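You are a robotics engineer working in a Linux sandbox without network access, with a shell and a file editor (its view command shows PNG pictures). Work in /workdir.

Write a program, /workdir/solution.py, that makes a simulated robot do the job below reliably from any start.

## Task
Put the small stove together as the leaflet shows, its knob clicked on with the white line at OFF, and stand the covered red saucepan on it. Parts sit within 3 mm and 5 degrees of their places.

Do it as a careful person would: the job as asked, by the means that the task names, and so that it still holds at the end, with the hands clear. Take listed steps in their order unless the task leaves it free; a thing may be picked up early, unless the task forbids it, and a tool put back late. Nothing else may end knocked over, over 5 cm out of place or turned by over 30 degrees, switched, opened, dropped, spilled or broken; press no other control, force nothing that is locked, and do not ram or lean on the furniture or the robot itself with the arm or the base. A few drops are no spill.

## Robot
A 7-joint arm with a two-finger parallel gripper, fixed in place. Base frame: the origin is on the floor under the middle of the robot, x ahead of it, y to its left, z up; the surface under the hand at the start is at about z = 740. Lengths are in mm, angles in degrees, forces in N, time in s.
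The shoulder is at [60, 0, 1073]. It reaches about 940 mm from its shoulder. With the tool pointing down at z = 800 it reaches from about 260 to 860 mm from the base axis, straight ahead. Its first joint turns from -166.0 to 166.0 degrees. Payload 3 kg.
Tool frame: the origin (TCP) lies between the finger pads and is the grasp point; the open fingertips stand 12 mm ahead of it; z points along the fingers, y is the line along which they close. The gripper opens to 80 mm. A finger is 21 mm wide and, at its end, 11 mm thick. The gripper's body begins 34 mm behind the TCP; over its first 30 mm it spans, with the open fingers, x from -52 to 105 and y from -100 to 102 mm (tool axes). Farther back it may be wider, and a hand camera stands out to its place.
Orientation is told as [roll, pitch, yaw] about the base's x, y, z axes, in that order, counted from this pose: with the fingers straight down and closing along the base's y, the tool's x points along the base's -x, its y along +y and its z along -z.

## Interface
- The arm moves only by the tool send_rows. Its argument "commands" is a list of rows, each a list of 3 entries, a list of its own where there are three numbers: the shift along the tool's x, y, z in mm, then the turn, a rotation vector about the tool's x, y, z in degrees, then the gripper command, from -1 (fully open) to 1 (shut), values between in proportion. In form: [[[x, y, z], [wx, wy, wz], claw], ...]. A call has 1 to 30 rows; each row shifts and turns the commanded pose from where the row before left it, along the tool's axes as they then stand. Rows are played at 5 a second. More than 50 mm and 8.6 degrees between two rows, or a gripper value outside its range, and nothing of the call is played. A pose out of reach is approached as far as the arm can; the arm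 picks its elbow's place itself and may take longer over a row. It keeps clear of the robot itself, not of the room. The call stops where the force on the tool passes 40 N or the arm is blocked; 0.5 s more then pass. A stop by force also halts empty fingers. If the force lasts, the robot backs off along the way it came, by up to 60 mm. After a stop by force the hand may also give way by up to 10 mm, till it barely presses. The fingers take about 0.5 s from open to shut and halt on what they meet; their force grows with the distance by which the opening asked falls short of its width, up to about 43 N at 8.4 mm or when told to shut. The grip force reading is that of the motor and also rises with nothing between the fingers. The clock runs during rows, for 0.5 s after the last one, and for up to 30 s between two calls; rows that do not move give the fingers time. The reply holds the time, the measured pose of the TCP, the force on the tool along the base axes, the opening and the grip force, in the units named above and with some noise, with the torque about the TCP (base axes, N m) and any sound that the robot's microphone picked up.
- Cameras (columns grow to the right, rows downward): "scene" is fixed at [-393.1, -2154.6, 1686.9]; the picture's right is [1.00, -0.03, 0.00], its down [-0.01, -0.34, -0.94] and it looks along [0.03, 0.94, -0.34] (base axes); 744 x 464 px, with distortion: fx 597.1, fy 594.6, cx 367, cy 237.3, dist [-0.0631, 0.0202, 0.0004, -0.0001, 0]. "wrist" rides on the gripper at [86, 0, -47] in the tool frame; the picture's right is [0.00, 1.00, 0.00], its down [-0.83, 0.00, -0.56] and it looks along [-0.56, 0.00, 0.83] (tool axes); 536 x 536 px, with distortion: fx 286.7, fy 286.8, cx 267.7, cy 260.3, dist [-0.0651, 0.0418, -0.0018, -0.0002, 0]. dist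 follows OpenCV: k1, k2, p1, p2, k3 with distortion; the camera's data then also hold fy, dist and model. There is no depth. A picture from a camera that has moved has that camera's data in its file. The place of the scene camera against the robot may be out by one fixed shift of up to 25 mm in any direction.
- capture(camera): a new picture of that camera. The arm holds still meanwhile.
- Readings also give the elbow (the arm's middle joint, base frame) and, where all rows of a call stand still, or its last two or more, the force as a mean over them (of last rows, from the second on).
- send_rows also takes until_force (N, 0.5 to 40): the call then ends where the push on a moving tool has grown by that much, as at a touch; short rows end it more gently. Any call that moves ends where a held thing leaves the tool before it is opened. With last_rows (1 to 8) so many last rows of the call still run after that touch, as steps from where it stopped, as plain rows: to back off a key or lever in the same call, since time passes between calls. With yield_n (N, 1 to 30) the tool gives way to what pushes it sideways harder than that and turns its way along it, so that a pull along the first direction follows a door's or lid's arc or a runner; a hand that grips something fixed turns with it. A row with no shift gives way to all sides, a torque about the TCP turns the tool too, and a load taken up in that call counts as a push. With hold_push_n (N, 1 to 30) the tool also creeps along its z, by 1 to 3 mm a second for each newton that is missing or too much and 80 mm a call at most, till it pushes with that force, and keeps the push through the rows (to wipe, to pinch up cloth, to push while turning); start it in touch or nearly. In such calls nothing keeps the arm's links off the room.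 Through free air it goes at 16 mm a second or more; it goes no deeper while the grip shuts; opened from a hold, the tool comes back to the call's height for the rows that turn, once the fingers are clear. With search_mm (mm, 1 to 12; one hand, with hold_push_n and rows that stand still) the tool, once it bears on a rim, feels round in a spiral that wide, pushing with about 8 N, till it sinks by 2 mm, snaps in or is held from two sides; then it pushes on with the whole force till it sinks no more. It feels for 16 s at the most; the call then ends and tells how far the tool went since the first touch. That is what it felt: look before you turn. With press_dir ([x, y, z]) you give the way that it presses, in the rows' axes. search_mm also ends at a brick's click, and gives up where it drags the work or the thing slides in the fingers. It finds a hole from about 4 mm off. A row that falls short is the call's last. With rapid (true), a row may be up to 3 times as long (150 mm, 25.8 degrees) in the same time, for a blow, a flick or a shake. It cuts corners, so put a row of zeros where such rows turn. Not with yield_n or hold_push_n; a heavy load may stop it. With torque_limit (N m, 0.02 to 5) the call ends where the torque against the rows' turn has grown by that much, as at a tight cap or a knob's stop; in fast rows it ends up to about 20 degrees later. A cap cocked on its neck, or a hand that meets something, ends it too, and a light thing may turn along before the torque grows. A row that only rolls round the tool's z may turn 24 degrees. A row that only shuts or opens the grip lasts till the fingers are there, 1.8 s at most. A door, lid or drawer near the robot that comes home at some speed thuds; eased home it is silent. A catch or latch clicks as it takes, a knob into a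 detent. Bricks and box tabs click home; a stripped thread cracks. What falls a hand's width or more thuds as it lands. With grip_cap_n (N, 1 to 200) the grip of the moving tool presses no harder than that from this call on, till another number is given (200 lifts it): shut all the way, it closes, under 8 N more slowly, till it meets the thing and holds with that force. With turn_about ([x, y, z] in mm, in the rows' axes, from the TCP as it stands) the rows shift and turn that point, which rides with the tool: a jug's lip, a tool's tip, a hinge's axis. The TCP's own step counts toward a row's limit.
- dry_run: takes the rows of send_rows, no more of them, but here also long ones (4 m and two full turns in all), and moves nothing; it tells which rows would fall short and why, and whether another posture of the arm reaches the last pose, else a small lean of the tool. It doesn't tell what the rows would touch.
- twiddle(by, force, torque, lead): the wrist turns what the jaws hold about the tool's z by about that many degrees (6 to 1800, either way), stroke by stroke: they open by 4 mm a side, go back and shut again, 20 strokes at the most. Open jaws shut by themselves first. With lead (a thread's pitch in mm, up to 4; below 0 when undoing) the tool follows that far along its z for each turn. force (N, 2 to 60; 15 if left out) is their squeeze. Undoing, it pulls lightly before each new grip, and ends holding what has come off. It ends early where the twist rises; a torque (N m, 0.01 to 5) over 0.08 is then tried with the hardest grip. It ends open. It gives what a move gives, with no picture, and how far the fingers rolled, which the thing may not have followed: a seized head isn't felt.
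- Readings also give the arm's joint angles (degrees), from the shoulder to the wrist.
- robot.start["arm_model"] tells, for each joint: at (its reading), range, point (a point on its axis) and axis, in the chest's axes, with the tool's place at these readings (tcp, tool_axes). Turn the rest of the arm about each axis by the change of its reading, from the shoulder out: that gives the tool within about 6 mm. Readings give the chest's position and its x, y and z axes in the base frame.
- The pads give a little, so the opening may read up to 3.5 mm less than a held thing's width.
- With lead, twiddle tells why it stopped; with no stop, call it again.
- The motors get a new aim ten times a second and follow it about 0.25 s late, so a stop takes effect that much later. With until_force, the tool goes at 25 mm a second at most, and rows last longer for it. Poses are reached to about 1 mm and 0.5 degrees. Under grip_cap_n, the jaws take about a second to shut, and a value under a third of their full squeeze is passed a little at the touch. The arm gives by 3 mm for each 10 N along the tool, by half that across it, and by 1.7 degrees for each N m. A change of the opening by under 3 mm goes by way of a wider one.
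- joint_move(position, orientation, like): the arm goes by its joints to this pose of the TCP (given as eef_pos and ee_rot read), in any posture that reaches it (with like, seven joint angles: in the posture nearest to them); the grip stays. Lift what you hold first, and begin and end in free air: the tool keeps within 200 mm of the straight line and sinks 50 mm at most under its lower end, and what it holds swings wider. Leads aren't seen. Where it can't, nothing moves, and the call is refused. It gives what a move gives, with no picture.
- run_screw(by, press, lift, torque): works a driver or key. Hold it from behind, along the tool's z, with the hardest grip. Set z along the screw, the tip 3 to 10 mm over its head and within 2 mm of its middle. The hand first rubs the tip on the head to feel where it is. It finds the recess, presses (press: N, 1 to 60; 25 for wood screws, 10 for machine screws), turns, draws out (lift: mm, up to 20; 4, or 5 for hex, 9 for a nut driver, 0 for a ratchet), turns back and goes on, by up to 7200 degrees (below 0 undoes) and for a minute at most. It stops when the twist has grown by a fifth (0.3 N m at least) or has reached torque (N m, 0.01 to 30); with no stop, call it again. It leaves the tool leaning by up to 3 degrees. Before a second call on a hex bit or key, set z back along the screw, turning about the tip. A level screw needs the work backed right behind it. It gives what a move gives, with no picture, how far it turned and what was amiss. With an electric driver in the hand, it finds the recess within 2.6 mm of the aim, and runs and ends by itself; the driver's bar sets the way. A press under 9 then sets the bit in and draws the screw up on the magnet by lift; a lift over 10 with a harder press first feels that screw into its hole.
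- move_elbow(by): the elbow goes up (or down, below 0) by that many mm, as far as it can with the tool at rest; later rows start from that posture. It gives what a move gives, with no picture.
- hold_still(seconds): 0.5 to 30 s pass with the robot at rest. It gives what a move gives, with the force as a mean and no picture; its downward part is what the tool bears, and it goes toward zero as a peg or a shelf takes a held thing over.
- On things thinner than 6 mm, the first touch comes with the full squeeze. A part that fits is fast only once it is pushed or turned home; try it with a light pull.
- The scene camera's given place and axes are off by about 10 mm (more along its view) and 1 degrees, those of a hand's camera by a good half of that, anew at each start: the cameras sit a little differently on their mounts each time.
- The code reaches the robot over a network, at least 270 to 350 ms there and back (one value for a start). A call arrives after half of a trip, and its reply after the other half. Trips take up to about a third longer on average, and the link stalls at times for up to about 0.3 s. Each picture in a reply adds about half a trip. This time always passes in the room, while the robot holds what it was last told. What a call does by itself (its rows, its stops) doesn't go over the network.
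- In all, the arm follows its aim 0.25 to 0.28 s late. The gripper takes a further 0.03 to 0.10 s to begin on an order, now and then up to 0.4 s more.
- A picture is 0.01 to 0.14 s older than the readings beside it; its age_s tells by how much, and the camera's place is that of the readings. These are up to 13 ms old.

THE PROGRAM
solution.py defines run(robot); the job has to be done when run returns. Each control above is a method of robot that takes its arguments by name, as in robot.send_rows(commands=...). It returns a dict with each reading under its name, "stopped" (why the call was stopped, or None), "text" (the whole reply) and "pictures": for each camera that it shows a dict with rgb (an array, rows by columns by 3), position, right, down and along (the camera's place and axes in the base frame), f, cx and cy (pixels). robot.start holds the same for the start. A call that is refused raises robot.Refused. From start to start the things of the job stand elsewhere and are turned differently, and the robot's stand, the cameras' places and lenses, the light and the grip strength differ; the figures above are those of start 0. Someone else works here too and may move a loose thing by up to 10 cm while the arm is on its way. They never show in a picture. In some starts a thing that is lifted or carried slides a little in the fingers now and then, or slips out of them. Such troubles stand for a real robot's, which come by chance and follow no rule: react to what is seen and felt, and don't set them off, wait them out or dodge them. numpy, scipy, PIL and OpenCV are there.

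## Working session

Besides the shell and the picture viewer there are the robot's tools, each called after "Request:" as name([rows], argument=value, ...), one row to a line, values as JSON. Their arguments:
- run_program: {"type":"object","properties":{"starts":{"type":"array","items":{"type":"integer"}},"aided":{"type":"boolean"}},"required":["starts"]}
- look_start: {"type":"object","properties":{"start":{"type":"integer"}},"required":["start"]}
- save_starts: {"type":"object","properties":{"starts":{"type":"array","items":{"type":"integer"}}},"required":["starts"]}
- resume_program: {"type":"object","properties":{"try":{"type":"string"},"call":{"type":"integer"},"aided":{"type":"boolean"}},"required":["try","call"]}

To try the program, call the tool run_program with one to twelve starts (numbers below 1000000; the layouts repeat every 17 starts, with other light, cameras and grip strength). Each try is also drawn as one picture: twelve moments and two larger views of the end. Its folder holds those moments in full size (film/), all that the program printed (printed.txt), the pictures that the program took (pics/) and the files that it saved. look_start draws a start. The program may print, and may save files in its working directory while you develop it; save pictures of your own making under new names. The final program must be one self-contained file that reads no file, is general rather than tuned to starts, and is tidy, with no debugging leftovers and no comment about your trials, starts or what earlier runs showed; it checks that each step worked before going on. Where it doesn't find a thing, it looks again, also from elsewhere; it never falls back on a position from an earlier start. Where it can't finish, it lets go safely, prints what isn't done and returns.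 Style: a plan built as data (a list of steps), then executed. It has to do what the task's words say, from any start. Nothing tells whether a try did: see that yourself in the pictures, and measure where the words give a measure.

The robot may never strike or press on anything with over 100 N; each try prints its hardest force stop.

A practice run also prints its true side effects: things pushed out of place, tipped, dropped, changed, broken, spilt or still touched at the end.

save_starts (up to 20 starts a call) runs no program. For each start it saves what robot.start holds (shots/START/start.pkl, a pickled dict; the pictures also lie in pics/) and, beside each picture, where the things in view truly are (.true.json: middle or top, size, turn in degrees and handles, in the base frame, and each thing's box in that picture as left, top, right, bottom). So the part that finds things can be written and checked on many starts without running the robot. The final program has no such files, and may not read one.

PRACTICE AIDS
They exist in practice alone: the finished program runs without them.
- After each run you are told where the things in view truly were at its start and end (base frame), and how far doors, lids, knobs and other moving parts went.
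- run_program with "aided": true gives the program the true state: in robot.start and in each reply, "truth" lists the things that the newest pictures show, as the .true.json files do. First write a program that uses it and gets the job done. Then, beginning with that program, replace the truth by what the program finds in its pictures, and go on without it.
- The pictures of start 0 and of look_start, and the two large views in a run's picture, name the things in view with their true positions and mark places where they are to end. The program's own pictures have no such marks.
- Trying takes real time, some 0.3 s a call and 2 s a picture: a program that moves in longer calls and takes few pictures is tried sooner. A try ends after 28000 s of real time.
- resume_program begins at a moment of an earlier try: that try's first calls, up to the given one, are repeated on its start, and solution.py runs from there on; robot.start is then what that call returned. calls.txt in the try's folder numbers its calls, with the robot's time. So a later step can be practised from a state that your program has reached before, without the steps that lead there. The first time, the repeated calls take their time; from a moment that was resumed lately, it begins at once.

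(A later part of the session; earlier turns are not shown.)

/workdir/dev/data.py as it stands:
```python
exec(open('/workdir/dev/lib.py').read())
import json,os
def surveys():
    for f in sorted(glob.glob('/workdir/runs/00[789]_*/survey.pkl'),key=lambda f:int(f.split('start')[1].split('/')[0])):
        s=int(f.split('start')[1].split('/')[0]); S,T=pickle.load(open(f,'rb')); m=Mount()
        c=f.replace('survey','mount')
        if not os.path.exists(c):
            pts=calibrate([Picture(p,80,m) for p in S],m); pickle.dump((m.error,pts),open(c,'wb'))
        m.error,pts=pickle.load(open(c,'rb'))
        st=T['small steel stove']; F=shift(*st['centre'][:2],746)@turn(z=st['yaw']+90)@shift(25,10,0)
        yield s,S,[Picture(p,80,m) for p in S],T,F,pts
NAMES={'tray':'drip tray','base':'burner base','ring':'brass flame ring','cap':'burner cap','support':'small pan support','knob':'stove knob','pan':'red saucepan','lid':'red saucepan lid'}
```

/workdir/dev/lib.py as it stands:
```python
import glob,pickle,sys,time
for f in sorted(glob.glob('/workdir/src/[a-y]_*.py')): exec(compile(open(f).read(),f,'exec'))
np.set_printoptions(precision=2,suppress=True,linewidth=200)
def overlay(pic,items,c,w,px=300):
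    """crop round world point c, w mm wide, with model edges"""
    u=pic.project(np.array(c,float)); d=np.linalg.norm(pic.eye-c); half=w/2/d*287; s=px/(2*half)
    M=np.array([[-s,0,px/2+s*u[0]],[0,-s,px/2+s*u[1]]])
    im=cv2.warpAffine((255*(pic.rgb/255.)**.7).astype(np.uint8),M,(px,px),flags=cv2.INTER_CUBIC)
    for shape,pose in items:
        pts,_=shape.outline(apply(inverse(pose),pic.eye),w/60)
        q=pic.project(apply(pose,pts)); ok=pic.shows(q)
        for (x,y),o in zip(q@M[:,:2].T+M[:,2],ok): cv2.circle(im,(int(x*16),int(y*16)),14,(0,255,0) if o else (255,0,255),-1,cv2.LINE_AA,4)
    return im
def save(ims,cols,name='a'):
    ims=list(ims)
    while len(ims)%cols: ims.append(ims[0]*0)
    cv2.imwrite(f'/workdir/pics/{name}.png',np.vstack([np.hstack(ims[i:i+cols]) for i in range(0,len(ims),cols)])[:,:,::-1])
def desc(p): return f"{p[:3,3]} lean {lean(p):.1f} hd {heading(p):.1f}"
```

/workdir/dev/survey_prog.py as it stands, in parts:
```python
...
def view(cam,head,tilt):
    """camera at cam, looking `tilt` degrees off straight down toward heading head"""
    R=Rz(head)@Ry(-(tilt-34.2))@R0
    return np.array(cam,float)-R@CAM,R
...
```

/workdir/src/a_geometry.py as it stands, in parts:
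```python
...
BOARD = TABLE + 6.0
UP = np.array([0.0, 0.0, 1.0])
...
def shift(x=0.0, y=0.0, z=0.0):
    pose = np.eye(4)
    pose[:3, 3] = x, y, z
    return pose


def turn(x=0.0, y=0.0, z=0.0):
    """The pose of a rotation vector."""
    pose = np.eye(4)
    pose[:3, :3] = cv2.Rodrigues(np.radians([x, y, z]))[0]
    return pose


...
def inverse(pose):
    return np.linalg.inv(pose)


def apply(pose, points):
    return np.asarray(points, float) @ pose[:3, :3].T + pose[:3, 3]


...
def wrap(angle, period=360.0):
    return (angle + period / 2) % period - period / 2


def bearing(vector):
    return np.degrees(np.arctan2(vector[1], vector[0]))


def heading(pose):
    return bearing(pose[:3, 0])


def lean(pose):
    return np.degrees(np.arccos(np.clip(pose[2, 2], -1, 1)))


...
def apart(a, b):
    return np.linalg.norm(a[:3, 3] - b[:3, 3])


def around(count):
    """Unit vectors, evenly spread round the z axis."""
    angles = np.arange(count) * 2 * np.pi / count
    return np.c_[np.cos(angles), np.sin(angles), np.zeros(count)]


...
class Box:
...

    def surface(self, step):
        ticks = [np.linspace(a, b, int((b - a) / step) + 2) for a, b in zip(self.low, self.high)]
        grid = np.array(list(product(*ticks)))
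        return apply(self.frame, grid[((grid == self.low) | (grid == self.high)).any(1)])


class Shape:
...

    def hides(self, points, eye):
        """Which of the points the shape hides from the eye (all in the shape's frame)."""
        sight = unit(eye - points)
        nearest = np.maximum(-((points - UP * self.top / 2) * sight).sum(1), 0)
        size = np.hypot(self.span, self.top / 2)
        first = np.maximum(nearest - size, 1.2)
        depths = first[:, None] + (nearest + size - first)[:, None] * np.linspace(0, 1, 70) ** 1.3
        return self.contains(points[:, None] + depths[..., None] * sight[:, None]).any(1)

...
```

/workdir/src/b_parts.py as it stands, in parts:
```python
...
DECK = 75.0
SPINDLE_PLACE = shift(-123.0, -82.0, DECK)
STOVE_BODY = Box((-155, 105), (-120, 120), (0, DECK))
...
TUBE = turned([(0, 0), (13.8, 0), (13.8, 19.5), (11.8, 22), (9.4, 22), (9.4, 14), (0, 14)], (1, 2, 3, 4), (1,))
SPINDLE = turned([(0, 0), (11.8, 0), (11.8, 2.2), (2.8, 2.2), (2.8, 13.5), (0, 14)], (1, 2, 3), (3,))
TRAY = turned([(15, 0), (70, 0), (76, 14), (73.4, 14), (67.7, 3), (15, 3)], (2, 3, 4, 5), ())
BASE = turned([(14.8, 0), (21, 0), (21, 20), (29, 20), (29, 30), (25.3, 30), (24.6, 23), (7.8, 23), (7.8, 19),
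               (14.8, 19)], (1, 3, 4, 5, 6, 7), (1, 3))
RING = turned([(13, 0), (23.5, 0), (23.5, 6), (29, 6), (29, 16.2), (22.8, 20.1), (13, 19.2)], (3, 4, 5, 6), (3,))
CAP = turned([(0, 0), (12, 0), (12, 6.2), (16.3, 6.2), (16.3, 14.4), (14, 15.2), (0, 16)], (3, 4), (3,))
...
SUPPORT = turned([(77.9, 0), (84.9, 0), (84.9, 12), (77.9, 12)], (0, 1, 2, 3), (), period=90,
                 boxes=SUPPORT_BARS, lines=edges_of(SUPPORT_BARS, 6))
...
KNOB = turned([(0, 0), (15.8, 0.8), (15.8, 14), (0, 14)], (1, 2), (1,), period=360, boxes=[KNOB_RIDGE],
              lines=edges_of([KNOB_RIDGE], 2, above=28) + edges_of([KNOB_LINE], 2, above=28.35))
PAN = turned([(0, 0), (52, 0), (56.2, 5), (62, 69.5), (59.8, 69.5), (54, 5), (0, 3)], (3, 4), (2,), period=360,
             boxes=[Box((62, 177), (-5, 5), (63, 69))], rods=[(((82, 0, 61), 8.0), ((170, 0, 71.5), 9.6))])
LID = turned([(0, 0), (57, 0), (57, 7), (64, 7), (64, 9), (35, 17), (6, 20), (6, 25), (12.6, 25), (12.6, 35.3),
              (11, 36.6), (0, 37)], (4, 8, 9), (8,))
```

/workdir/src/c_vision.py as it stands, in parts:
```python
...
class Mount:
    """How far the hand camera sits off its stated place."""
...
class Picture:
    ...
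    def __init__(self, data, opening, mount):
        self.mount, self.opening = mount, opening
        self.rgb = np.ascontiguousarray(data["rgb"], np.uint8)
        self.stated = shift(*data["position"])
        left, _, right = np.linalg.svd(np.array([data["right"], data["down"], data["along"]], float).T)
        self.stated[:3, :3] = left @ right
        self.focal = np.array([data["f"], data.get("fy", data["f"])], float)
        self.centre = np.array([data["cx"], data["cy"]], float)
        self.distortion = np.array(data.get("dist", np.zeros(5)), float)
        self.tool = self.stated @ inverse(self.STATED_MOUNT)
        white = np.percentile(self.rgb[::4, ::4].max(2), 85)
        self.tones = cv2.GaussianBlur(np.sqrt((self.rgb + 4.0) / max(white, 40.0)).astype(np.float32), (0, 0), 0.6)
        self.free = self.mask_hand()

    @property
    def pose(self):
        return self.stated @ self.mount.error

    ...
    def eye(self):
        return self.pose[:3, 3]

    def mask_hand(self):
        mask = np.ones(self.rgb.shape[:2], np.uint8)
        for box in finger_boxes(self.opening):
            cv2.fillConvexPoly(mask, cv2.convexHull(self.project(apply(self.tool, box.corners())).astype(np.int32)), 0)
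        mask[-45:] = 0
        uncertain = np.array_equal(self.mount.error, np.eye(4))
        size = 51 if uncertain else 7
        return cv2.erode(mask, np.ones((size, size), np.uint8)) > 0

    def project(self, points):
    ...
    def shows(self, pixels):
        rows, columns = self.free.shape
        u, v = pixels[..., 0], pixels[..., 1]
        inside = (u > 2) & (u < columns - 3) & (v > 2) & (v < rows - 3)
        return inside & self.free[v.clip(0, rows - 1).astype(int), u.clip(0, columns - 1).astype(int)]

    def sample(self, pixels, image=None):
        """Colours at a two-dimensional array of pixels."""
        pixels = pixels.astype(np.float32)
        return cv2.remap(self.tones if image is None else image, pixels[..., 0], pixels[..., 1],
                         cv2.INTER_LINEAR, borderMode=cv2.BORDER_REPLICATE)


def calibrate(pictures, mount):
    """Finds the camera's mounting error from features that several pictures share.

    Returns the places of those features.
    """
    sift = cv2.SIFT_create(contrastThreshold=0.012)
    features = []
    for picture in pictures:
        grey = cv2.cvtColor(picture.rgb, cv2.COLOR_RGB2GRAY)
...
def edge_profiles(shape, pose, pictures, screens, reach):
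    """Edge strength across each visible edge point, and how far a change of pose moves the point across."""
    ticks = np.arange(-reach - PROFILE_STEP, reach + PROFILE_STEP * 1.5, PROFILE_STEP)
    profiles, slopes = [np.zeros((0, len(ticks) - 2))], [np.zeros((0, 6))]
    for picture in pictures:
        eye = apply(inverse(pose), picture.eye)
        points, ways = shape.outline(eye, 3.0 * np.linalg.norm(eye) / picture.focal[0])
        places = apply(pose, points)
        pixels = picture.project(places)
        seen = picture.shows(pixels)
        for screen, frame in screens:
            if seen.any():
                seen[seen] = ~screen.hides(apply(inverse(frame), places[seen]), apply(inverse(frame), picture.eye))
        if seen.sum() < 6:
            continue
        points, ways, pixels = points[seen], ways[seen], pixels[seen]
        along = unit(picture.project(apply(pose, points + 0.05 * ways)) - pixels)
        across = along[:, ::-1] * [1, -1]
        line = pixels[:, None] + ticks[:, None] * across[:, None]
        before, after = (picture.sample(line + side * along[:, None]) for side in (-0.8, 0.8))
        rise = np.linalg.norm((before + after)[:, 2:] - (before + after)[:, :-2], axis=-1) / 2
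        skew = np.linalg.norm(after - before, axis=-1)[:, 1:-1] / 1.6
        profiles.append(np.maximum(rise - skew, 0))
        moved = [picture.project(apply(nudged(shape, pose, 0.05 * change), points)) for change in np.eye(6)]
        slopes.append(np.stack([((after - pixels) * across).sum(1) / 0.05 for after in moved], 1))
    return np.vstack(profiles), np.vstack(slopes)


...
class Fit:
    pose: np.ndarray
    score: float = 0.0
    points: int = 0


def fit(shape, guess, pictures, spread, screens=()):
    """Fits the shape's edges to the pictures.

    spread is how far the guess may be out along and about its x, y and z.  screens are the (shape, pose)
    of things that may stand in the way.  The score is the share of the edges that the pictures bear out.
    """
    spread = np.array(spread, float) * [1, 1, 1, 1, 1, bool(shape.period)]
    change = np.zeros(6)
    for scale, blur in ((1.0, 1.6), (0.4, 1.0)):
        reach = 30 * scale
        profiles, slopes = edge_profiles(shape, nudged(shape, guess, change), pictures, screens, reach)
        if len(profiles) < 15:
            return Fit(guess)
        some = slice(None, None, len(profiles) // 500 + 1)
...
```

```bash
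cd /workdir; python3 - <<'EOF'
s=open('src/c_vision.py').read()
s=s.replace("""        white = np.percentile(self.rgb[::4, ::4].max(2), 85)
        self.tones = cv2.GaussianBlur(np.sqrt((self.rgb + 4.0) / max(white, 40.0)).astype(np.float32), (0, 0), 0.6)
        self.free = self.mask_hand()
""","""        self.free = self.mask_hand()
        self.balanced = (self.rgb / self.white()).astype(np.float32)
        self.tones = cv2.GaussianBlur(np.sqrt(0.85 * self.balanced + 0.02), (0, 0), 0.6)
""")
s=s.replace("""    def mask_hand(self):""","""    def white(self):
        \"\"\"The colour that pale grey things have in this picture.\"\"\"
        colours = self.rgb[::4, ::4].reshape(-1, 3).astype(float)
        most, least = colours.max(1), colours.min(1)
        pale = colours[(least > 0.7 * most) & (most > 60) & (most < 245)]
        return np.median(pale, axis=0) if len(pale) > 100 else np.full(3, 150.0)

    def mask_hand(self):""")
s=s.replace("""def calibrate(""",'''def ramp(values, low, high):
    return np.clip((values - low) / (high - low), 0, 1)


def tint(name, colours):
    """How well white-balanced colours answer to the name, from 0 to 1."""
    hue, saturation, value = np.moveaxis(cv2.cvtColor(colours, cv2.COLOR_RGB2HSV), -1, 0)
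    if name == "black":
        return ramp(value, 0.7, 0.4) * ramp(saturation * value, 0.14, 0.07)
    if name == "pale":
        return ramp(value, 0.35, 0.55) * ramp(saturation, 0.42, 0.28)
    if name == "brass":
        return ramp(abs(hue - 41), 13, 8) * ramp(saturation, 0.3, 0.5)
    return ramp(abs(wrap(hue - 2)), 15, 9) * ramp(saturation, 0.3, 0.5)


def calibrate(''')
s=s.replace("""        seen = picture.shows(pixels)
        for screen, frame in screens:
            if seen.any():
                seen[seen] = ~screen.hides(apply(inverse(frame), places[seen]), apply(inverse(frame), picture.eye))
""","""        seen = picture.sees(places, screens)
""")
s=s.replace("""    def sample(self""",'''    def sees(self, places, screens=()):
        """Which places are in view.  screens are the (shape, pose) of things that may stand in the way."""
        seen = self.shows(self.project(places))
        for screen, frame in screens:
            if seen.any():
                seen[seen] = ~screen.hides(apply(inverse(frame), places[seen]), apply(inverse(frame), self.eye))
        return seen

    def sample(self''')
s=s.replace("""  screens are the (shape, pose)
    of things that may stand in the way.  The score is""","""
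    The score is""")
s=s.replace("""    score: float = 0.0
    points: int = 0
""","""    score: float = 0.0
    points: int = 0
    colour: float = 0.0
""")
open('src/c_vision.py','w').write(s)
s=open('src/a_geometry.py').read()
s=s.replace("""    def surface(self, step):""",'''    def hides(self, points, eye):
        """Which of the points the box hides from the eye."""
        start, way = points @ self.frame[:3, :3], (eye - points) @ self.frame[:3, :3] + 1e-9
        a, b = (self.low + 1 - start) / way, (self.high - 1 - start) / way
        return np.minimum(a, b).max(1).clip(0) < np.maximum(a, b).min(1).clip(None, 1)

    def surface(self, step):''')
open('src/a_geometry.py','w').write(s)
EOF
cat >> src/b_parts.py <<'EOF'


def patch(radii, height):
    return np.vstack([around(16) * radius + UP * height for radius in radii])


def strip(start, end):
    return np.linspace(start, end, 12)


@dataclass(eq=False)
class Part:
    """A loose part: the circles (radii, height) by which it is found and the colours of spots on it."""
    name: str
    shape: Shape
    rims: tuple
    colours: tuple
    steepest: float = 18.0


PARTS = {part.name: part for part in (
    Part("drip tray", TRAY, ((76, 73.4), 14), (("pale", patch((25, 45, 60), 3)),), 6.0),
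    Part("burner base", BASE, ((29, 25.3, 7.8), 29), (("pale", patch((12, 17, 27), 28)),)),
    Part("flame ring", RING, ((29, 13), 17), (("brass", patch((16, 21, 26), 19)),)),
    Part("burner cap", CAP, ((16.3,), 14), (("black", patch((4, 8, 13), 15.5)),), 24.0),
    Part("pan support", SUPPORT, ((77.9, 84.9), 9),
         (("black", patch((80.5, 82.5), 12)),
          ("black", np.vstack([apply(turn(z=yaw), strip((36, 0, 64), (84, 0, 64))) for yaw in (0, 90, 180, 270)]))), 6.0),
    Part("knob", KNOB, ((15.8,), 11),
         (("black", patch((10, 13), 14)), ("pale", strip((3, 0, 28.4), (12, 0, 28.4))),
          ("black", strip((-12, 0, 28.3), (-3, 0, 28.3))))),
    Part("saucepan", PAN, ((62, 59.8), 69.5),
         (("pale", patch((15, 30, 45), 69.5)), ("black", strip((90, 0, 62), (170, 0, 72)))), 4.0),
    Part("lid", LID, ((64,), 9), (("red", patch((25, 40, 55), 15)), ("black", patch((4, 8), 37))), 6.0),
)}
EOF
cat > src/d_search.py <<'EOF'


# ---------------------------------------------------------------- searching

class Plan:
    """The pictures redrawn as one view from above of a level area."""

    def __init__(self, pictures, frame, half_size, cell, screens=()):
        self.frame, self.cell = frame, cell
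        y, x = np.meshgrid(*(np.arange(-half, half + cell / 2, cell) for half in half_size[::-1]))
        self.places = apply(frame, np.stack([x, y, np.zeros_like(x)], -1))
        self.views = []
        for picture in pictures:
            sight = picture.eye - self.places
            distance = np.linalg.norm(sight, axis=-1)
            weight = picture.sees(self.places, screens) * (sight[..., 2] / distance) ** 4 * (300 / distance) ** 2
            if weight.any():
                self.views.append((picture, picture.project(self.places), weight.astype(np.float32)))
        self.weight = sum(weight for _, _, weight in self.views) + np.full(x.shape, 1e-3, np.float32)

    def mean(self, measure):
        total = sum(weight * measure(picture, pixels) for picture, pixels, weight in self.views)
        return total / self.weight

    def tint(self, name):
        return self.mean(lambda picture, pixels: tint(name, picture.sample(pixels, picture.balanced)))

    def roundness(self, radii):
        """How much of circles of these radii shows round each place."""
        def directions(picture, pixels):
            tones = picture.sample(pixels)
            gx, gy = (cv2.Sobel(tones, -1, dx, 1 - dx, scale=0.25) for dx in (0, 1))
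            return ((gx + 1j * gy) ** 2).sum(-1) / ((gx ** 2 + gy ** 2).sum(-1) + 0.07 ** 2)

        edges = self.mean(directions)
        offsets = self.offsets(max(radii) + 4)
        kernel = sum(np.exp(-0.5 * ((abs(offsets) - radius) / 1.2) ** 2) / radius ** 0.5 for radius in radii)
        kernel = kernel / kernel.sum() * np.exp(2j * np.angle(offsets))
        return self.correlate(edges.real, kernel.real) + self.correlate(edges.imag, kernel.imag)

    def offsets(self, half_size):
        ticks = np.arange(-int(half_size / self.cell), int(half_size / self.cell) + 1) * self.cell
        return ticks[:, None] + 1j * ticks

    @staticmethod
    def correlate(values, kernel):
        return cv2.filter2D(np.float32(values), -1, np.float32(kernel), borderType=cv2.BORDER_CONSTANT)

    def peaks(self, values, count, least):
        """The places of the highest local maxima."""
        tops = (values >= cv2.dilate(values, np.ones((9, 9), np.uint8))) & (values > max(least, 0.3 * values.max()))
        return self.places[tops][np.argsort(-values[tops])[:count]]


def find_board(pictures):
    """The rough frame of the stove, from the white board that it stands on; None if that does not show."""
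    plan = Plan(pictures, shift(300, 0, BOARD), (900, 1200), 6.0)
    pale = (2 * plan.tint("pale") - 1) * (plan.weight > 0.01)
    best = (0.45, None)
    for yaw in np.arange(-90, 90, 1.5):
        local = plan.offsets(500) * np.exp(-1j * np.radians(yaw))
        beyond = np.maximum(abs(local.real) - 185, abs(local.imag) - 420)
        inner, outer = (beyond < 0) & (beyond > -60), (beyond > 0) & (beyond < 40)
        match = plan.correlate(pale, (inner / inner.sum() - outer / outer.sum()) / 2)
        if match.max() > best[0]:
            best = (match.max(), shift(*plan.places.reshape(-1, 3)[match.argmax()]) @ turn(z=yaw))
    frame = best[1]
    if frame is None:
        return None
    return frame @ turn(z=0 if frame[:3, 0] @ frame[:3, 3] > 0 else 180) @ shift(x=30)


def best_views(pictures, pose, shape, screens, count=4):
    """The pictures that show a shape at this pose best."""
    spots = apply(pose, around(12) * shape.radius + UP * shape.height)
    worth = [picture.sees(spots, screens).mean() ** 2 / apart(picture.pose, pose) for picture in pictures]
    return [pictures[i] for i in np.argsort(worth)[::-1][:count] if worth[i] > 0]


def find_stove(pictures, rough):
    """The stove's frame, from its burner tube and its spindle; None if they do not show."""
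    found = []
    for shape, place, radii, height in ((TUBE, shift(z=DECK), (9.4, 13.8), 21), (SPINDLE, SPINDLE_PLACE, (11.8,), 2)):
        plan = Plan(pictures, rough @ place @ shift(z=height), (130, 130), 1.0)
        guesses = [shift(*spot - UP * height) for spot in plan.peaks(plan.roundness(radii), 3, 0.05)]
        found.append([fit(shape, guess, best_views(pictures, guess, shape, (), 6), (2, 2, 1, 0, 0, 0)) for guess in guesses])
    span = np.hypot(*SPINDLE_PLACE[:2, 3])
    pairs = [(tube, spindle) for tube, spindle in product(*found)
             if abs(apart(tube.pose, spindle.pose) - span) < 3 and min(tube.score, spindle.score) > 0.25]
    if not pairs:
        return None
    tube, spindle = max(pairs, key=lambda pair: pair[0].score + pair[1].score)
    return stove_frame(tube.pose, spindle.pose)


def stove_frame(tube, spindle):
    yaw = bearing(spindle[:3, 3] - tube[:3, 3]) - bearing(SPINDLE_PLACE[:3, 3])
    return shift(*tube[:2, 3], BOARD) @ turn(z=wrap(yaw))


def find_leaflet(spots, stove):
    """The leaflet's stand as (box, pose), from the places of the features on its face."""
    local = apply(inverse(stove), spots)
    local = local[(local[:, 0] > 150) & (local[:, 0] < 520) & (local[:, 2] > 35) & (abs(local[:, 1]) < 400)]
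    slope = np.tan(np.radians(29))
    foot, yaw, sides = 180.0, 0.0, (-300, 300)
    if len(local) > 20:
        feet = local[:, 0] - slope * local[:, 2]
        line = least_squares(lambda x: feet - x[0] - x[1] * local[:, 1], [np.median(feet), 0], loss="cauchy", f_scale=3)
        across = np.percentile(local[abs(line.fun) < 10, 1], [1, 99]) if (abs(line.fun) < 10).sum() > 15 else None
        if across is not None:
            foot, yaw, sides = line.x[0], -np.degrees(line.x[1]), (across[1] - 425, across[0] + 425)
    return Box((0, 150), sides, (-60, 300)), stove @ shift(x=foot) @ turn(z=yaw) @ turn(y=29)


def colour_match(part, pose, pictures, screens):
    """How well the part's worst group of coloured spots shows at this pose."""
    shares = []
    for name, spots in part.colours:
        values = [np.zeros(0)]
        for picture in pictures:
            places = apply(pose, spots)
            seen = picture.sees(places, screens)
            values.append(tint(name, picture.sample(picture.project(places)[None], picture.balanced))[0][seen])
        values = np.concatenate(values)
        if len(values) > 3:
            shares.append(values.mean())
    return float(min(shares, default=0.0))


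def merit(result):
    return result.score * (0.2 + result.colour)


def examine(part, guess, pictures, spread, screens=()):
    result = fit(part.shape, guess, pictures, spread, screens)
    result.colour = colour_match(part, result.pose, pictures, screens)
    return result


def convincing(result):
    return result.score > 0.3 and result.colour > 0.45


def search(part, pictures, area, half_size, screens):
    """Fits the part to the likeliest places on a level area; the best first."""
    radii, height = part.rims
    name, spots = part.colours[0]
    plan = Plan(pictures, area @ shift(z=height), half_size, 1.5, [screen for screen in screens if isinstance(screen[0], Box)])
    if not plan.views:
        return []
    inner, outer = np.hypot(spots[:, 0], spots[:, 1]).min() - 1, np.hypot(spots[:, 0], spots[:, 1]).max() + 1
    ring = (abs(plan.offsets(outer)) >= inner) & (abs(plan.offsets(outer)) <= outer)
    likely = (plan.roundness(radii) + 0.02).clip(0) * plan.correlate(plan.tint(name), ring / ring.sum()) ** 2
    results = []
    for spot in plan.peaks(likely, 4, 0.015):
        guess = shift(*spot - UP * height)
        views = best_views(pictures, guess, part.shape, screens)
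        yaws = [0]
        if part.shape is KNOB:
            yaws = range(0, 360, 45)
        elif part.shape.period:
            yaws = [max(np.arange(0, part.shape.period, 2.0), key=lambda yaw: colour_match(part, guess @ turn(z=yaw), views, screens))]
        spread = (4, 4, 4, part.steepest * 0.7, part.steepest * 0.7, 25 if part.shape is KNOB else 4)
        result = max((examine(part, guess @ turn(z=yaw), views, spread, screens) for yaw in yaws), key=merit)
        results.append(max(result, examine(part, result.pose, views, np.array(spread) / 2, screens), key=merit))
    return sorted(results, key=merit, reverse=True)
EOF
cat > dev/t4.py <<'EOF'
exec(open('/workdir/dev/data.py').read())
NM=dict(zip(PARTS,['tray','base','ring','cap','support','knob','pan','lid']))
sel=[int(a) for a in sys.argv[1:]]
for s,S,P,T,F,pts in surveys():
    if sel and s not in sel: continue
    t=time.time(); m0=Mount(); r=find_board([Picture(p,80,m0) for p in S[:3]]); d=inverse(F)@r
    st=find_stove(P,r); e=inverse(F)@st; lb,lp=find_leaflet(pts,st); 
    print(f'== {s} board',d[:2,3],round(heading(d),1),'stove',e[:2,3],round(heading(e),1),'leaf',(inverse(F)@lp)[:2,3],round(heading(inverse(F)@lp),1),lb.low[1].round(),lb.high[1].round(),apply(inverse(F),T['leaflet']['centre'])[:2] if 'leaflet' in T else '',round(time.time()-t,1))
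    for n,part in PARTS.items():
        t=time.time(); R=search(part,P,st@shift(z=-3),(270,600),[(STOVE_BODY,st),(lb,lp)]); tr=T[NAMES[NM[n]]]
        o=[]
        for f in R[:3]:
            c=apply(f.pose,[58*(n=='saucepan'),0,part.shape.top/2+6*(n=='saucepan')]); err=c-tr['centre']
            o.append(f"{f.score:.2f}/{f.colour:.2f}"+(f" {err.round(1)} l{lean(f.pose):.0f}/{tr['tilt']}"+(f" y{wrap(heading(f.pose)-tr['yaw'],part.shape.period):.0f}" if part.shape.period else '') if np.linalg.norm(err)<15 else ' X'))
        print(f'  {n[-7:]:8}',' | '.join(o),f'{time.time()-t:.0f}s')
EOF
export OMP_NUM_THREADS=1 OPENBLAS_NUM_THREADS=1; python3 dev/t4.py 0 1 2 > /tmp/o1 2>&1 & python3 dev/t4.py 3 4 5 > /tmp/o2 2>&1; wait; cat /tmp/o1 /tmp/o2
```

```text
== 0 board [-0.95 -7.42] -1.0 stove [ 0.31 -0.34] -0.2 leaf [221.79  -1.22] -1.7 -260.0 220.0 [314.72 -28.93] 3.8
  ip tray  0.76/1.00 [ 0.3 -0.3 -0.6] l0/0 | 0.38/0.95 X | 0.33/0.88 X 7s
  er base  0.70/1.00 [-0.1  0.2 -0.8] l0/0 | 0.18/0.90 X | 0.17/0.94 X 4s
  me ring  0.72/0.96 [ 0.5 -0.4 -0.6] l1/0 3s
  ner cap  0.83/0.82 [ 0.4 -0.7 -0.9] l6/0 | 0.65/0.89 X 3s
  support  0.63/0.81 [ 0.1 -0.2 -0.7] l0/0 y-45 5s
  knob     0.64/0.95 [-0.2 -0.4 -0.3] l2/0 y92 | 0.49/0.42 X 6s
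  aucepan  0.85/0.73 [ 0.6 -0.8 -0.9] l0/0 y0 | 0.21/1.00 X | 0.34/0.13 X 9s
  lid      0.84/0.76 [ 0.4  0.3 -0.5] l0/0 3s
== 1 board [4. 0.] 0.0 stove [ 0.9  -0.62] 0.0 leaf [252.38  -0.58] -1.8 -231.0 253.0 [346.   4.] 3.3
  ip tray  0.80/1.00 [ 0.7 -1.1  0.5] l1/0 | 0.37/0.94 X | 0.26/0.93 X 5s
  er base  0.77/0.99 [ 1.  -1.5  0. ] l14/14 | 0.20/0.85 X | 0.09/0.99 X 4s
  me ring  0.72/0.99 [ 1.  -1.1 -0.4] l2/0 3s
  ner cap  0.87/0.87 [ 0.9 -0.9 -0.7] l4/0 | 0.68/0.93 X 3s
  support  0.71/0.81 [ 0.9 -0.9  0.2] l0/0 y45 5s
  knob     0.69/0.92 [ 0.2 -0.4  1. ] l0/0 y89 | 0.52/0.54 X 6s
  aucepan  0.84/0.74 [ 0.7 -2.1  1.4] l0/0 y-0 | 0.23/0.99 X | 0.28/0.35 X 11s
  lid      0.84/0.84 [ 0.9 -0.8  1. ] l0/0 4s
== 2 board [ 2.17 -0.1 ] -0.0 stove [ 1.91 -0.39] -0.1 leaf [213.85  -0.68] -2.5 -208.0 280.0 [308.75  19.7 ] 3.6
  ip tray  0.68/0.99 [1.9 0.8 0.1] l0/0 | 0.34/0.80 X | 0.26/0.92 X 6s
  er base  0.72/0.93 [1.7 0.9 0.5] l12/12 | 0.16/0.90 X | 0.16/0.90 X 5s
  me ring  0.56/0.96 [1.7 1.2 0.6] l15/15 3s
  ner cap  0.81/0.95 [ 1.4  0.3 -0.3] l4/0 | 0.67/0.90 X 3s
  support  0.63/0.72 [1.1 1.2 0.2] l3/4 y44 5s
  knob     0.70/0.88 [1.1 0.2 0.6] l1/0 y91 | 0.40/0.46 X 7s
  aucepan  0.83/0.85 [ 2.1  0.8 -0. ] l1/0 y-0 | 0.23/0.31 X | 0.17/0.27 X 8s
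  lid      0.84/0.91 [1.9 0.5 0.1] l0/0 3s
== 3 board [ 1.33 -2.55] -0.5 stove [0.68 0.58] 0.4 leaf [239.5    2.27] 5.2 -267.0 261.0 [334.78   1.23] 3.3
  ip tray  0.77/1.00 [1.2 0.7 0.3] l1/0 | 0.45/0.94 X | 0.26/0.93 X 5s
  er base  0.77/0.97 [1.1 0.8 0.3] l14/14 | 0.18/1.00 X | 0.20/0.87 X 5s
  me ring  0.67/0.99 [0.2 1.  1.1] l8/8 3s
  ner cap  0.83/0.92 [ 1.2  1.2 -0.6] l11/0 | 0.64/0.91 X 4s
  support  0.66/0.86 [0.7 1.1 0.9] l0/0 y-45 5s
  knob     0.70/0.95 [0.2 1.1 0.6] l1/0 y91 | 0.46/0.49 X 5s
  aucepan  0.85/0.93 [1.5 0.3 0.2] l0/0 y0 | 0.29/0.33 X | 0.21/0.29 X 9s
  lid      0.81/0.90 [0.3 0.7 0.6] l1/0 3s
== 4 board [-4.08 -3.21] 0.5 stove [-0.68 -0.83] -0.2 leaf [231.91  -1.62] -0.6 -200.0 271.0 [326.44  27.71] 3.0
  ip tray  0.68/1.00 [-0.  -0.3 -0.5] l1/0 | 0.32/0.79 X | 0.25/0.92 X 5s
  er base  0.66/0.98 [-0.4 -0.4 -0.6] l1/0 | 0.16/0.87 X | 0.18/0.76 X 4s
  me ring  0.65/0.98 [ 0.5 -0.8  0.1] l1/0 4s
  ner cap  0.78/0.98 [ 0.4 -0.9 -0.7] l5/0 | 0.58/0.92 X 3s
  support  0.57/0.86 [ 0.1 -1.  -0.5] l1/1 y45 4s
  knob     0.58/0.92 [-0.4 -0.6 -0.2] l10/16 y86 | 0.44/0.48 X 7s
  aucepan  0.83/0.94 [ 1.1 -1.4 -0.2] l0/0 y-0 | 0.18/1.00 X | 0.21/0.33 X 11s
  lid      0.82/0.90 [ 0.4 -0.5 -0.3] l0/0 3s
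== 5 board [-12.24  -5.24] -0.0 stove [-0.69 -0.74] -0.2 leaf [231.26  -1.58] 7.3 -211.0 304.0 [318.42  57.56] 4.0
  ip tray  0.73/1.00 [-0.1 -1.1 -1. ] l1/0 | 0.42/0.93 X | 0.28/0.93 X 5s
  er base  0.61/1.00 [-0.6 -1.3 -1. ] l1/0 3s
  me ring  0.72/0.97 [-0.4 -1.8 -1.3] l2/0 3s
  ner cap  0.63/0.89 X | 0.50/0.96 [ 0.5 -1.8 -4. ] l6/22 4s
  support  0.61/0.75 [ 0.2 -1.1 -0.6] l0/0 y45 6s
  knob     0.68/0.92 [ 0.1 -1.3 -0.7] l1/0 y91 | 0.28/0.07 X 7s
  aucepan  0.82/0.81 [ 0.3 -2.1 -0.6] l0/0 y-0 | 0.19/0.46 X | 0.23/0.31 X 8s
  lid      0.84/0.84 [-0.4 -1.2 -0.8] l0/0 3s
```

```bash
cd /workdir; ls; ls src dev runs; wc -l src/* dev/*.py; cat src/a_geometry.py src/b_parts.py
```

```text
all_truth.txt
dev
pics
runs
shots
solution.py
src
start0
dev:
ba.py
base.py
cl13.pkl
close.py
data.py
geo.py
lib.py
mont.py
sect.py
survey_prog.py
t1.py
t2.py
t3.py
t4.py

runs:
002_start0
003_start0
004_start0
005_start8
006_start0
007_start0
007_start3
008_start1
008_start11
008_start12
008_start15
008_start2
008_start4
008_start5
008_start6
008_start7
008_start9
009_start13

src:
a_geometry.py
b_parts.py
c_vision.py
d_search.py
  176 src/a_geometry.py
   78 src/b_parts.py
  256 src/c_vision.py
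  167 src/d_search.py
   44 dev/ba.py
   56 dev/base.py
    8 dev/close.py
   12 dev/data.py
   20 dev/geo.py
   18 dev/lib.py
    7 dev/mont.py
   29 dev/sect.py
   67 dev/survey_prog.py
   12 dev/t1.py
   38 dev/t2.py
   23 dev/t3.py
   15 dev/t4.py
 1026 total
"""Assembles the tea burner of the leaflet and stands the covered saucepan on it.

Lengths are in mm, angles in degrees, forces in N.  A pose is a 4 x 4 matrix.
The frame of a part has its origin under its middle and z along its axis.
"""
from dataclasses import dataclass
from itertools import combinations, product

import cv2
import numpy as np
from scipy.optimize import least_squares
from scipy.spatial.transform import Rotation

TABLE = 740.0
BOARD = TABLE + 6.0
UP = np.array([0.0, 0.0, 1.0])


class Trouble(Exception):
    """A step did not work out."""


# ---------------------------------------------------------------- poses

def shift(x=0.0, y=0.0, z=0.0):
    pose = np.eye(4)
    pose[:3, 3] = x, y, z
    return pose


def turn(x=0.0, y=0.0, z=0.0):
    """The pose of a rotation vector."""
    pose = np.eye(4)
    pose[:3, :3] = cv2.Rodrigues(np.radians([x, y, z]))[0]
    return pose


def rotation_vector(pose):
    return Rotation.from_matrix(pose[:3, :3]).as_rotvec(degrees=True)


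def inverse(pose):
    return np.linalg.inv(pose)


def apply(pose, points):
    return np.asarray(points, float) @ pose[:3, :3].T + pose[:3, 3]


def unit(vectors):
    return vectors / (np.linalg.norm(vectors, axis=-1, keepdims=True) + 1e-12)


def wrap(angle, period=360.0):
    return (angle + period / 2) % period - period / 2


def bearing(vector):
    return np.degrees(np.arctan2(vector[1], vector[0]))


def heading(pose):
    return bearing(pose[:3, 0])


def lean(pose):
    return np.degrees(np.arccos(np.clip(pose[2, 2], -1, 1)))


def upright(pose):
    return shift(*pose[:3, 3]) @ turn(z=heading(pose))


def apart(a, b):
    return np.linalg.norm(a[:3, 3] - b[:3, 3])


def around(count):
    """Unit vectors, evenly spread round the z axis."""
    angles = np.arange(count) * 2 * np.pi / count
    return np.c_[np.cos(angles), np.sin(angles), np.zeros(count)]


# ---------------------------------------------------------------- shapes

class Box:
    def __init__(self, x, y, z, yaw=0.0):
        self.frame = turn(z=yaw)
        self.low, self.high = np.array([x, y, z], float).T

    def corners(self):
        return apply(self.frame, list(product(*zip(self.low, self.high))))

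    def edges(self):
        corners = self.corners()
        return [(corners[i], corners[j]) for i, j in combinations(range(8), 2) if i ^ j in (1, 2, 4)]

    def distance(self, points):
        local = points @ self.frame[:3, :3]
        excess = np.maximum(self.low - local, local - self.high)
        return np.linalg.norm(np.maximum(excess, 0), axis=-1) + np.minimum(excess.max(-1), 0)

    def hides(self, points, eye):
        """Which of the points the box hides from the eye."""
        start, way = points @ self.frame[:3, :3], (eye - points) @ self.frame[:3, :3] + 1e-9
        a, b = (self.low + 1 - start) / way, (self.high - 1 - start) / way
        return np.minimum(a, b).max(1).clip(0) < np.maximum(a, b).min(1).clip(None, 1)

    def surface(self, step):
        ticks = [np.linspace(a, b, int((b - a) / step) + 2) for a, b in zip(self.low, self.high)]
        grid = np.array(list(product(*ticks)))
        return apply(self.frame, grid[((grid == self.low) | (grid == self.high)).any(1)])


class Shape:
    """A turned profile of (radius, height) corners and boxes, with the edges that show in a picture.

    circles are (radius, height), walls pairs of those, lines pairs of points, rods pairs of (point, radius).
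    """
    CELL = 0.25

    def __init__(self, profile, circles=(), walls=(), boxes=(), lines=(), rods=(), period=0.0):
        self.profile = np.array(profile, float)
        self.circles, self.walls, self.boxes, self.lines, self.rods = circles, walls, boxes, lines, rods
        self.period = period
        self.radius, self.height = self.profile.max(0)
        corners = np.vstack([[self.radius, 0, self.height]] + [box.corners() for box in boxes])
        self.span = np.hypot(corners[:, 0], corners[:, 1]).max()
        self.top = corners[:, 2].max()
        size = (self.profile.max(0) / self.CELL + 3).astype(int)
        section = np.zeros(size[::-1], np.uint8)
        cv2.fillPoly(section, [np.round((self.profile / self.CELL + [0, 1]) * 16).astype(np.int32)], 1, shift=4)
        self.section = cv2.erode(section, np.ones((3, 3), np.uint8)) > 0

    def contains(self, points):
        rows, columns = self.section.shape
        column = np.hypot(points[..., 0], points[..., 1]) / self.CELL + 0.5
        row = points[..., 2] / self.CELL + 1.5
        inside = self.section[row.clip(0, rows - 1).astype(int), column.clip(0, columns - 1).astype(int)]
        for box in self.boxes:
            local = points @ box.frame[:3, :3]
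            inside = inside | ((local > box.low + 0.3) & (local < box.high - 0.3)).all(-1)
        return inside

    def hides(self, points, eye):
        """Which of the points the shape hides from the eye (all in the shape's frame)."""
        sight = unit(eye - points)
        nearest = np.maximum(-((points - UP * self.top / 2) * sight).sum(1), 0)
        size = np.hypot(self.span, self.top / 2)
        first = np.maximum(nearest - size, 1.2)
        depths = first[:, None] + (nearest + size - first)[:, None] * np.linspace(0, 1, 70) ** 1.3
        return self.contains(points[:, None] + depths[..., None] * sight[:, None]).any(1)

    def outline(self, eye, step):
        """Points on the edges seen from the eye, and the directions of the edges there."""
        points, ways, lines = [], [], list(self.lines)
        for radius, height in self.circles:
            rim = around(int(np.clip(6.3 * radius / step, 16, 120)))
            points.append(rim * radius + UP * height)
            ways.append(np.cross(UP, rim))
        for (r0, z0), (r1, z1) in self.walls:
            cosine = (r0 + (r1 - r0) / (z1 - z0) * (eye[2] - z0)) / max(np.hypot(*eye[:2]), 1e-6)
            if abs(cosine) < 0.9:
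                for side in (1, -1):
                    out = turn(z=bearing(eye) + side * np.degrees(np.arccos(cosine)))[:3, 0]
                    lines.append((out * r0 + UP * z0, out * r1 + UP * z1))
        for (start, r0), (end, r1) in self.rods:
            out = unit(np.cross(np.subtract(end, start), eye - start))
            lines += [(start + side * r0 * out, end + side * r1 * out) for side in (1, -1)]
        for start, end in np.array(lines, float):
            count = int(np.clip(np.linalg.norm(end - start) / step, 2, 40))
            points.append(start + (np.arange(count)[:, None] + 1) / (count + 1) * (end - start))
            ways.append(np.tile(unit(end - start), (count, 1)))
        points, ways = np.vstack(points), np.vstack(ways)
        seen = ~self.hides(points, eye)
        return points[seen], ways[seen]


# ---------------------------------------------------------------- the things of the job

def turned(profile, edges, walls, **more):
    """A shape whose visible circles and walls are given by the numbers of its profile's corners."""
    return Shape(profile, [profile[i] for i in edges], [(profile[i], profile[i + 1]) for i in walls], **more)


def edges_of(boxes, shortest, above=0.0):
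    return [(a, b) for box in boxes for a, b in box.edges()
            if np.linalg.norm(b - a) > shortest and max(a[2], b[2]) > above]


# The stove's frame lies on the board under the burner tube, x to the stove's back.
DECK = 75.0
SPINDLE_PLACE = shift(-123.0, -82.0, DECK)
STOVE_BODY = Box((-155, 105), (-120, 120), (0, DECK))
STOVE_INLET = Box((58, 72), (-141, -120), (35, 55))
WORK_AREA = Box((-260, 260), (-600, 600), (-20, 200))

TUBE = turned([(0, 0), (13.8, 0), (13.8, 19.5), (11.8, 22), (9.4, 22), (9.4, 14), (0, 14)], (1, 2, 3, 4), (1,))
SPINDLE = turned([(0, 0), (11.8, 0), (11.8, 2.2), (2.8, 2.2), (2.8, 13.5), (0, 14)], (1, 2, 3), (3,))
TRAY = turned([(15, 0), (70, 0), (76, 14), (73.4, 14), (67.7, 3), (15, 3)], (2, 3, 4, 5), ())
BASE = turned([(14.8, 0), (21, 0), (21, 20), (29, 20), (29, 30), (25.3, 30), (24.6, 23), (7.8, 23), (7.8, 19),
               (14.8, 19)], (1, 3, 4, 5, 6, 7), (1, 3))
RING = turned([(13, 0), (23.5, 0), (23.5, 6), (29, 6), (29, 16.2), (22.8, 20.1), (13, 19.2)], (3, 4, 5, 6), (3,))
CAP = turned([(0, 0), (12, 0), (12, 6.2), (16.3, 6.2), (16.3, 14.4), (14, 15.2), (0, 16)], (3, 4), (3,))

SUPPORT_BARS = [Box(x, (-2.2, 2.2), z, yaw) for yaw in (0, 90, 180, 270)
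                for x, z in (((32.4, 86.4), (54.8, 64)), ((79.4, 86.4), (12, 54.8)))]
SUPPORT = turned([(77.9, 0), (84.9, 0), (84.9, 12), (77.9, 12)], (0, 1, 2, 3), (), period=90,
                 boxes=SUPPORT_BARS, lines=edges_of(SUPPORT_BARS, 6))

KNOB_RIDGE = Box((-14.4, 14.4), (-5.5, 5.5), (14, 28.3))
KNOB_LINE = Box((0.3, 14.4), (-1.3, 1.3), (28.3, 28.4))
KNOB = turned([(0, 0), (15.8, 0.8), (15.8, 14), (0, 14)], (1, 2), (1,), period=360, boxes=[KNOB_RIDGE],
              lines=edges_of([KNOB_RIDGE], 2, above=28) + edges_of([KNOB_LINE], 2, above=28.35))

PAN = turned([(0, 0), (52, 0), (56.2, 5), (62, 69.5), (59.8, 69.5), (54, 5), (0, 3)], (3, 4), (2,), period=360,
             boxes=[Box((62, 177), (-5, 5), (63, 69))], rods=[(((82, 0, 61), 8.0), ((170, 0, 71.5), 9.6))])
LID = turned([(0, 0), (57, 0), (57, 7), (64, 7), (64, 9), (35, 17), (6, 20), (6, 25), (12.6, 25), (12.6, 35.3),
              (11, 36.6), (0, 37)], (4, 8, 9), (8,))


def patch(radii, height):
    return np.vstack([around(16) * radius + UP * height for radius in radii])


def strip(start, end):
    return np.linspace(start, end, 12)


@dataclass(eq=False)
class Part:
    """A loose part: the circles (radii, height) by which it is found and the colours of spots on it."""
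    name: str
    shape: Shape
    rims: tuple
    colours: tuple
    steepest: float = 18.0


PARTS = {part.name: part for part in (
    Part("drip tray", TRAY, ((76, 73.4), 14), (("pale", patch((25, 45, 60), 3)),), 6.0),
    Part("burner base", BASE, ((29, 25.3, 7.8), 29), (("pale", patch((12, 17, 27), 28)),)),
    Part("flame ring", RING, ((29, 13), 17), (("brass", patch((16, 21, 26), 19)),)),
    Part("burner cap", CAP, ((16.3,), 14), (("black", patch((4, 8, 13), 15.5)),), 24.0),
    Part("pan support", SUPPORT, ((77.9, 84.9), 9),
         (("black", patch((80.5, 82.5), 12)),
          ("black", np.vstack([apply(turn(z=yaw), strip((36, 0, 64), (84, 0, 64))) for yaw in (0, 90, 180, 270)]))), 6.0),
    Part("knob", KNOB, ((15.8,), 11),
         (("black", patch((10, 13), 14)), ("pale", strip((3, 0, 28.4), (12, 0, 28.4))),
          ("black", strip((-12, 0, 28.3), (-3, 0, 28.3))))),
    Part("saucepan", PAN, ((62, 59.8), 69.5),
         (("pale", patch((15, 30, 45), 69.5)), ("black", strip((90, 0, 62), (170, 0, 72)))), 4.0),
    Part("lid", LID, ((64,), 9), (("red", patch((25, 40, 55), 15)), ("black", patch((4, 8), 37))), 6.0),
)}
```

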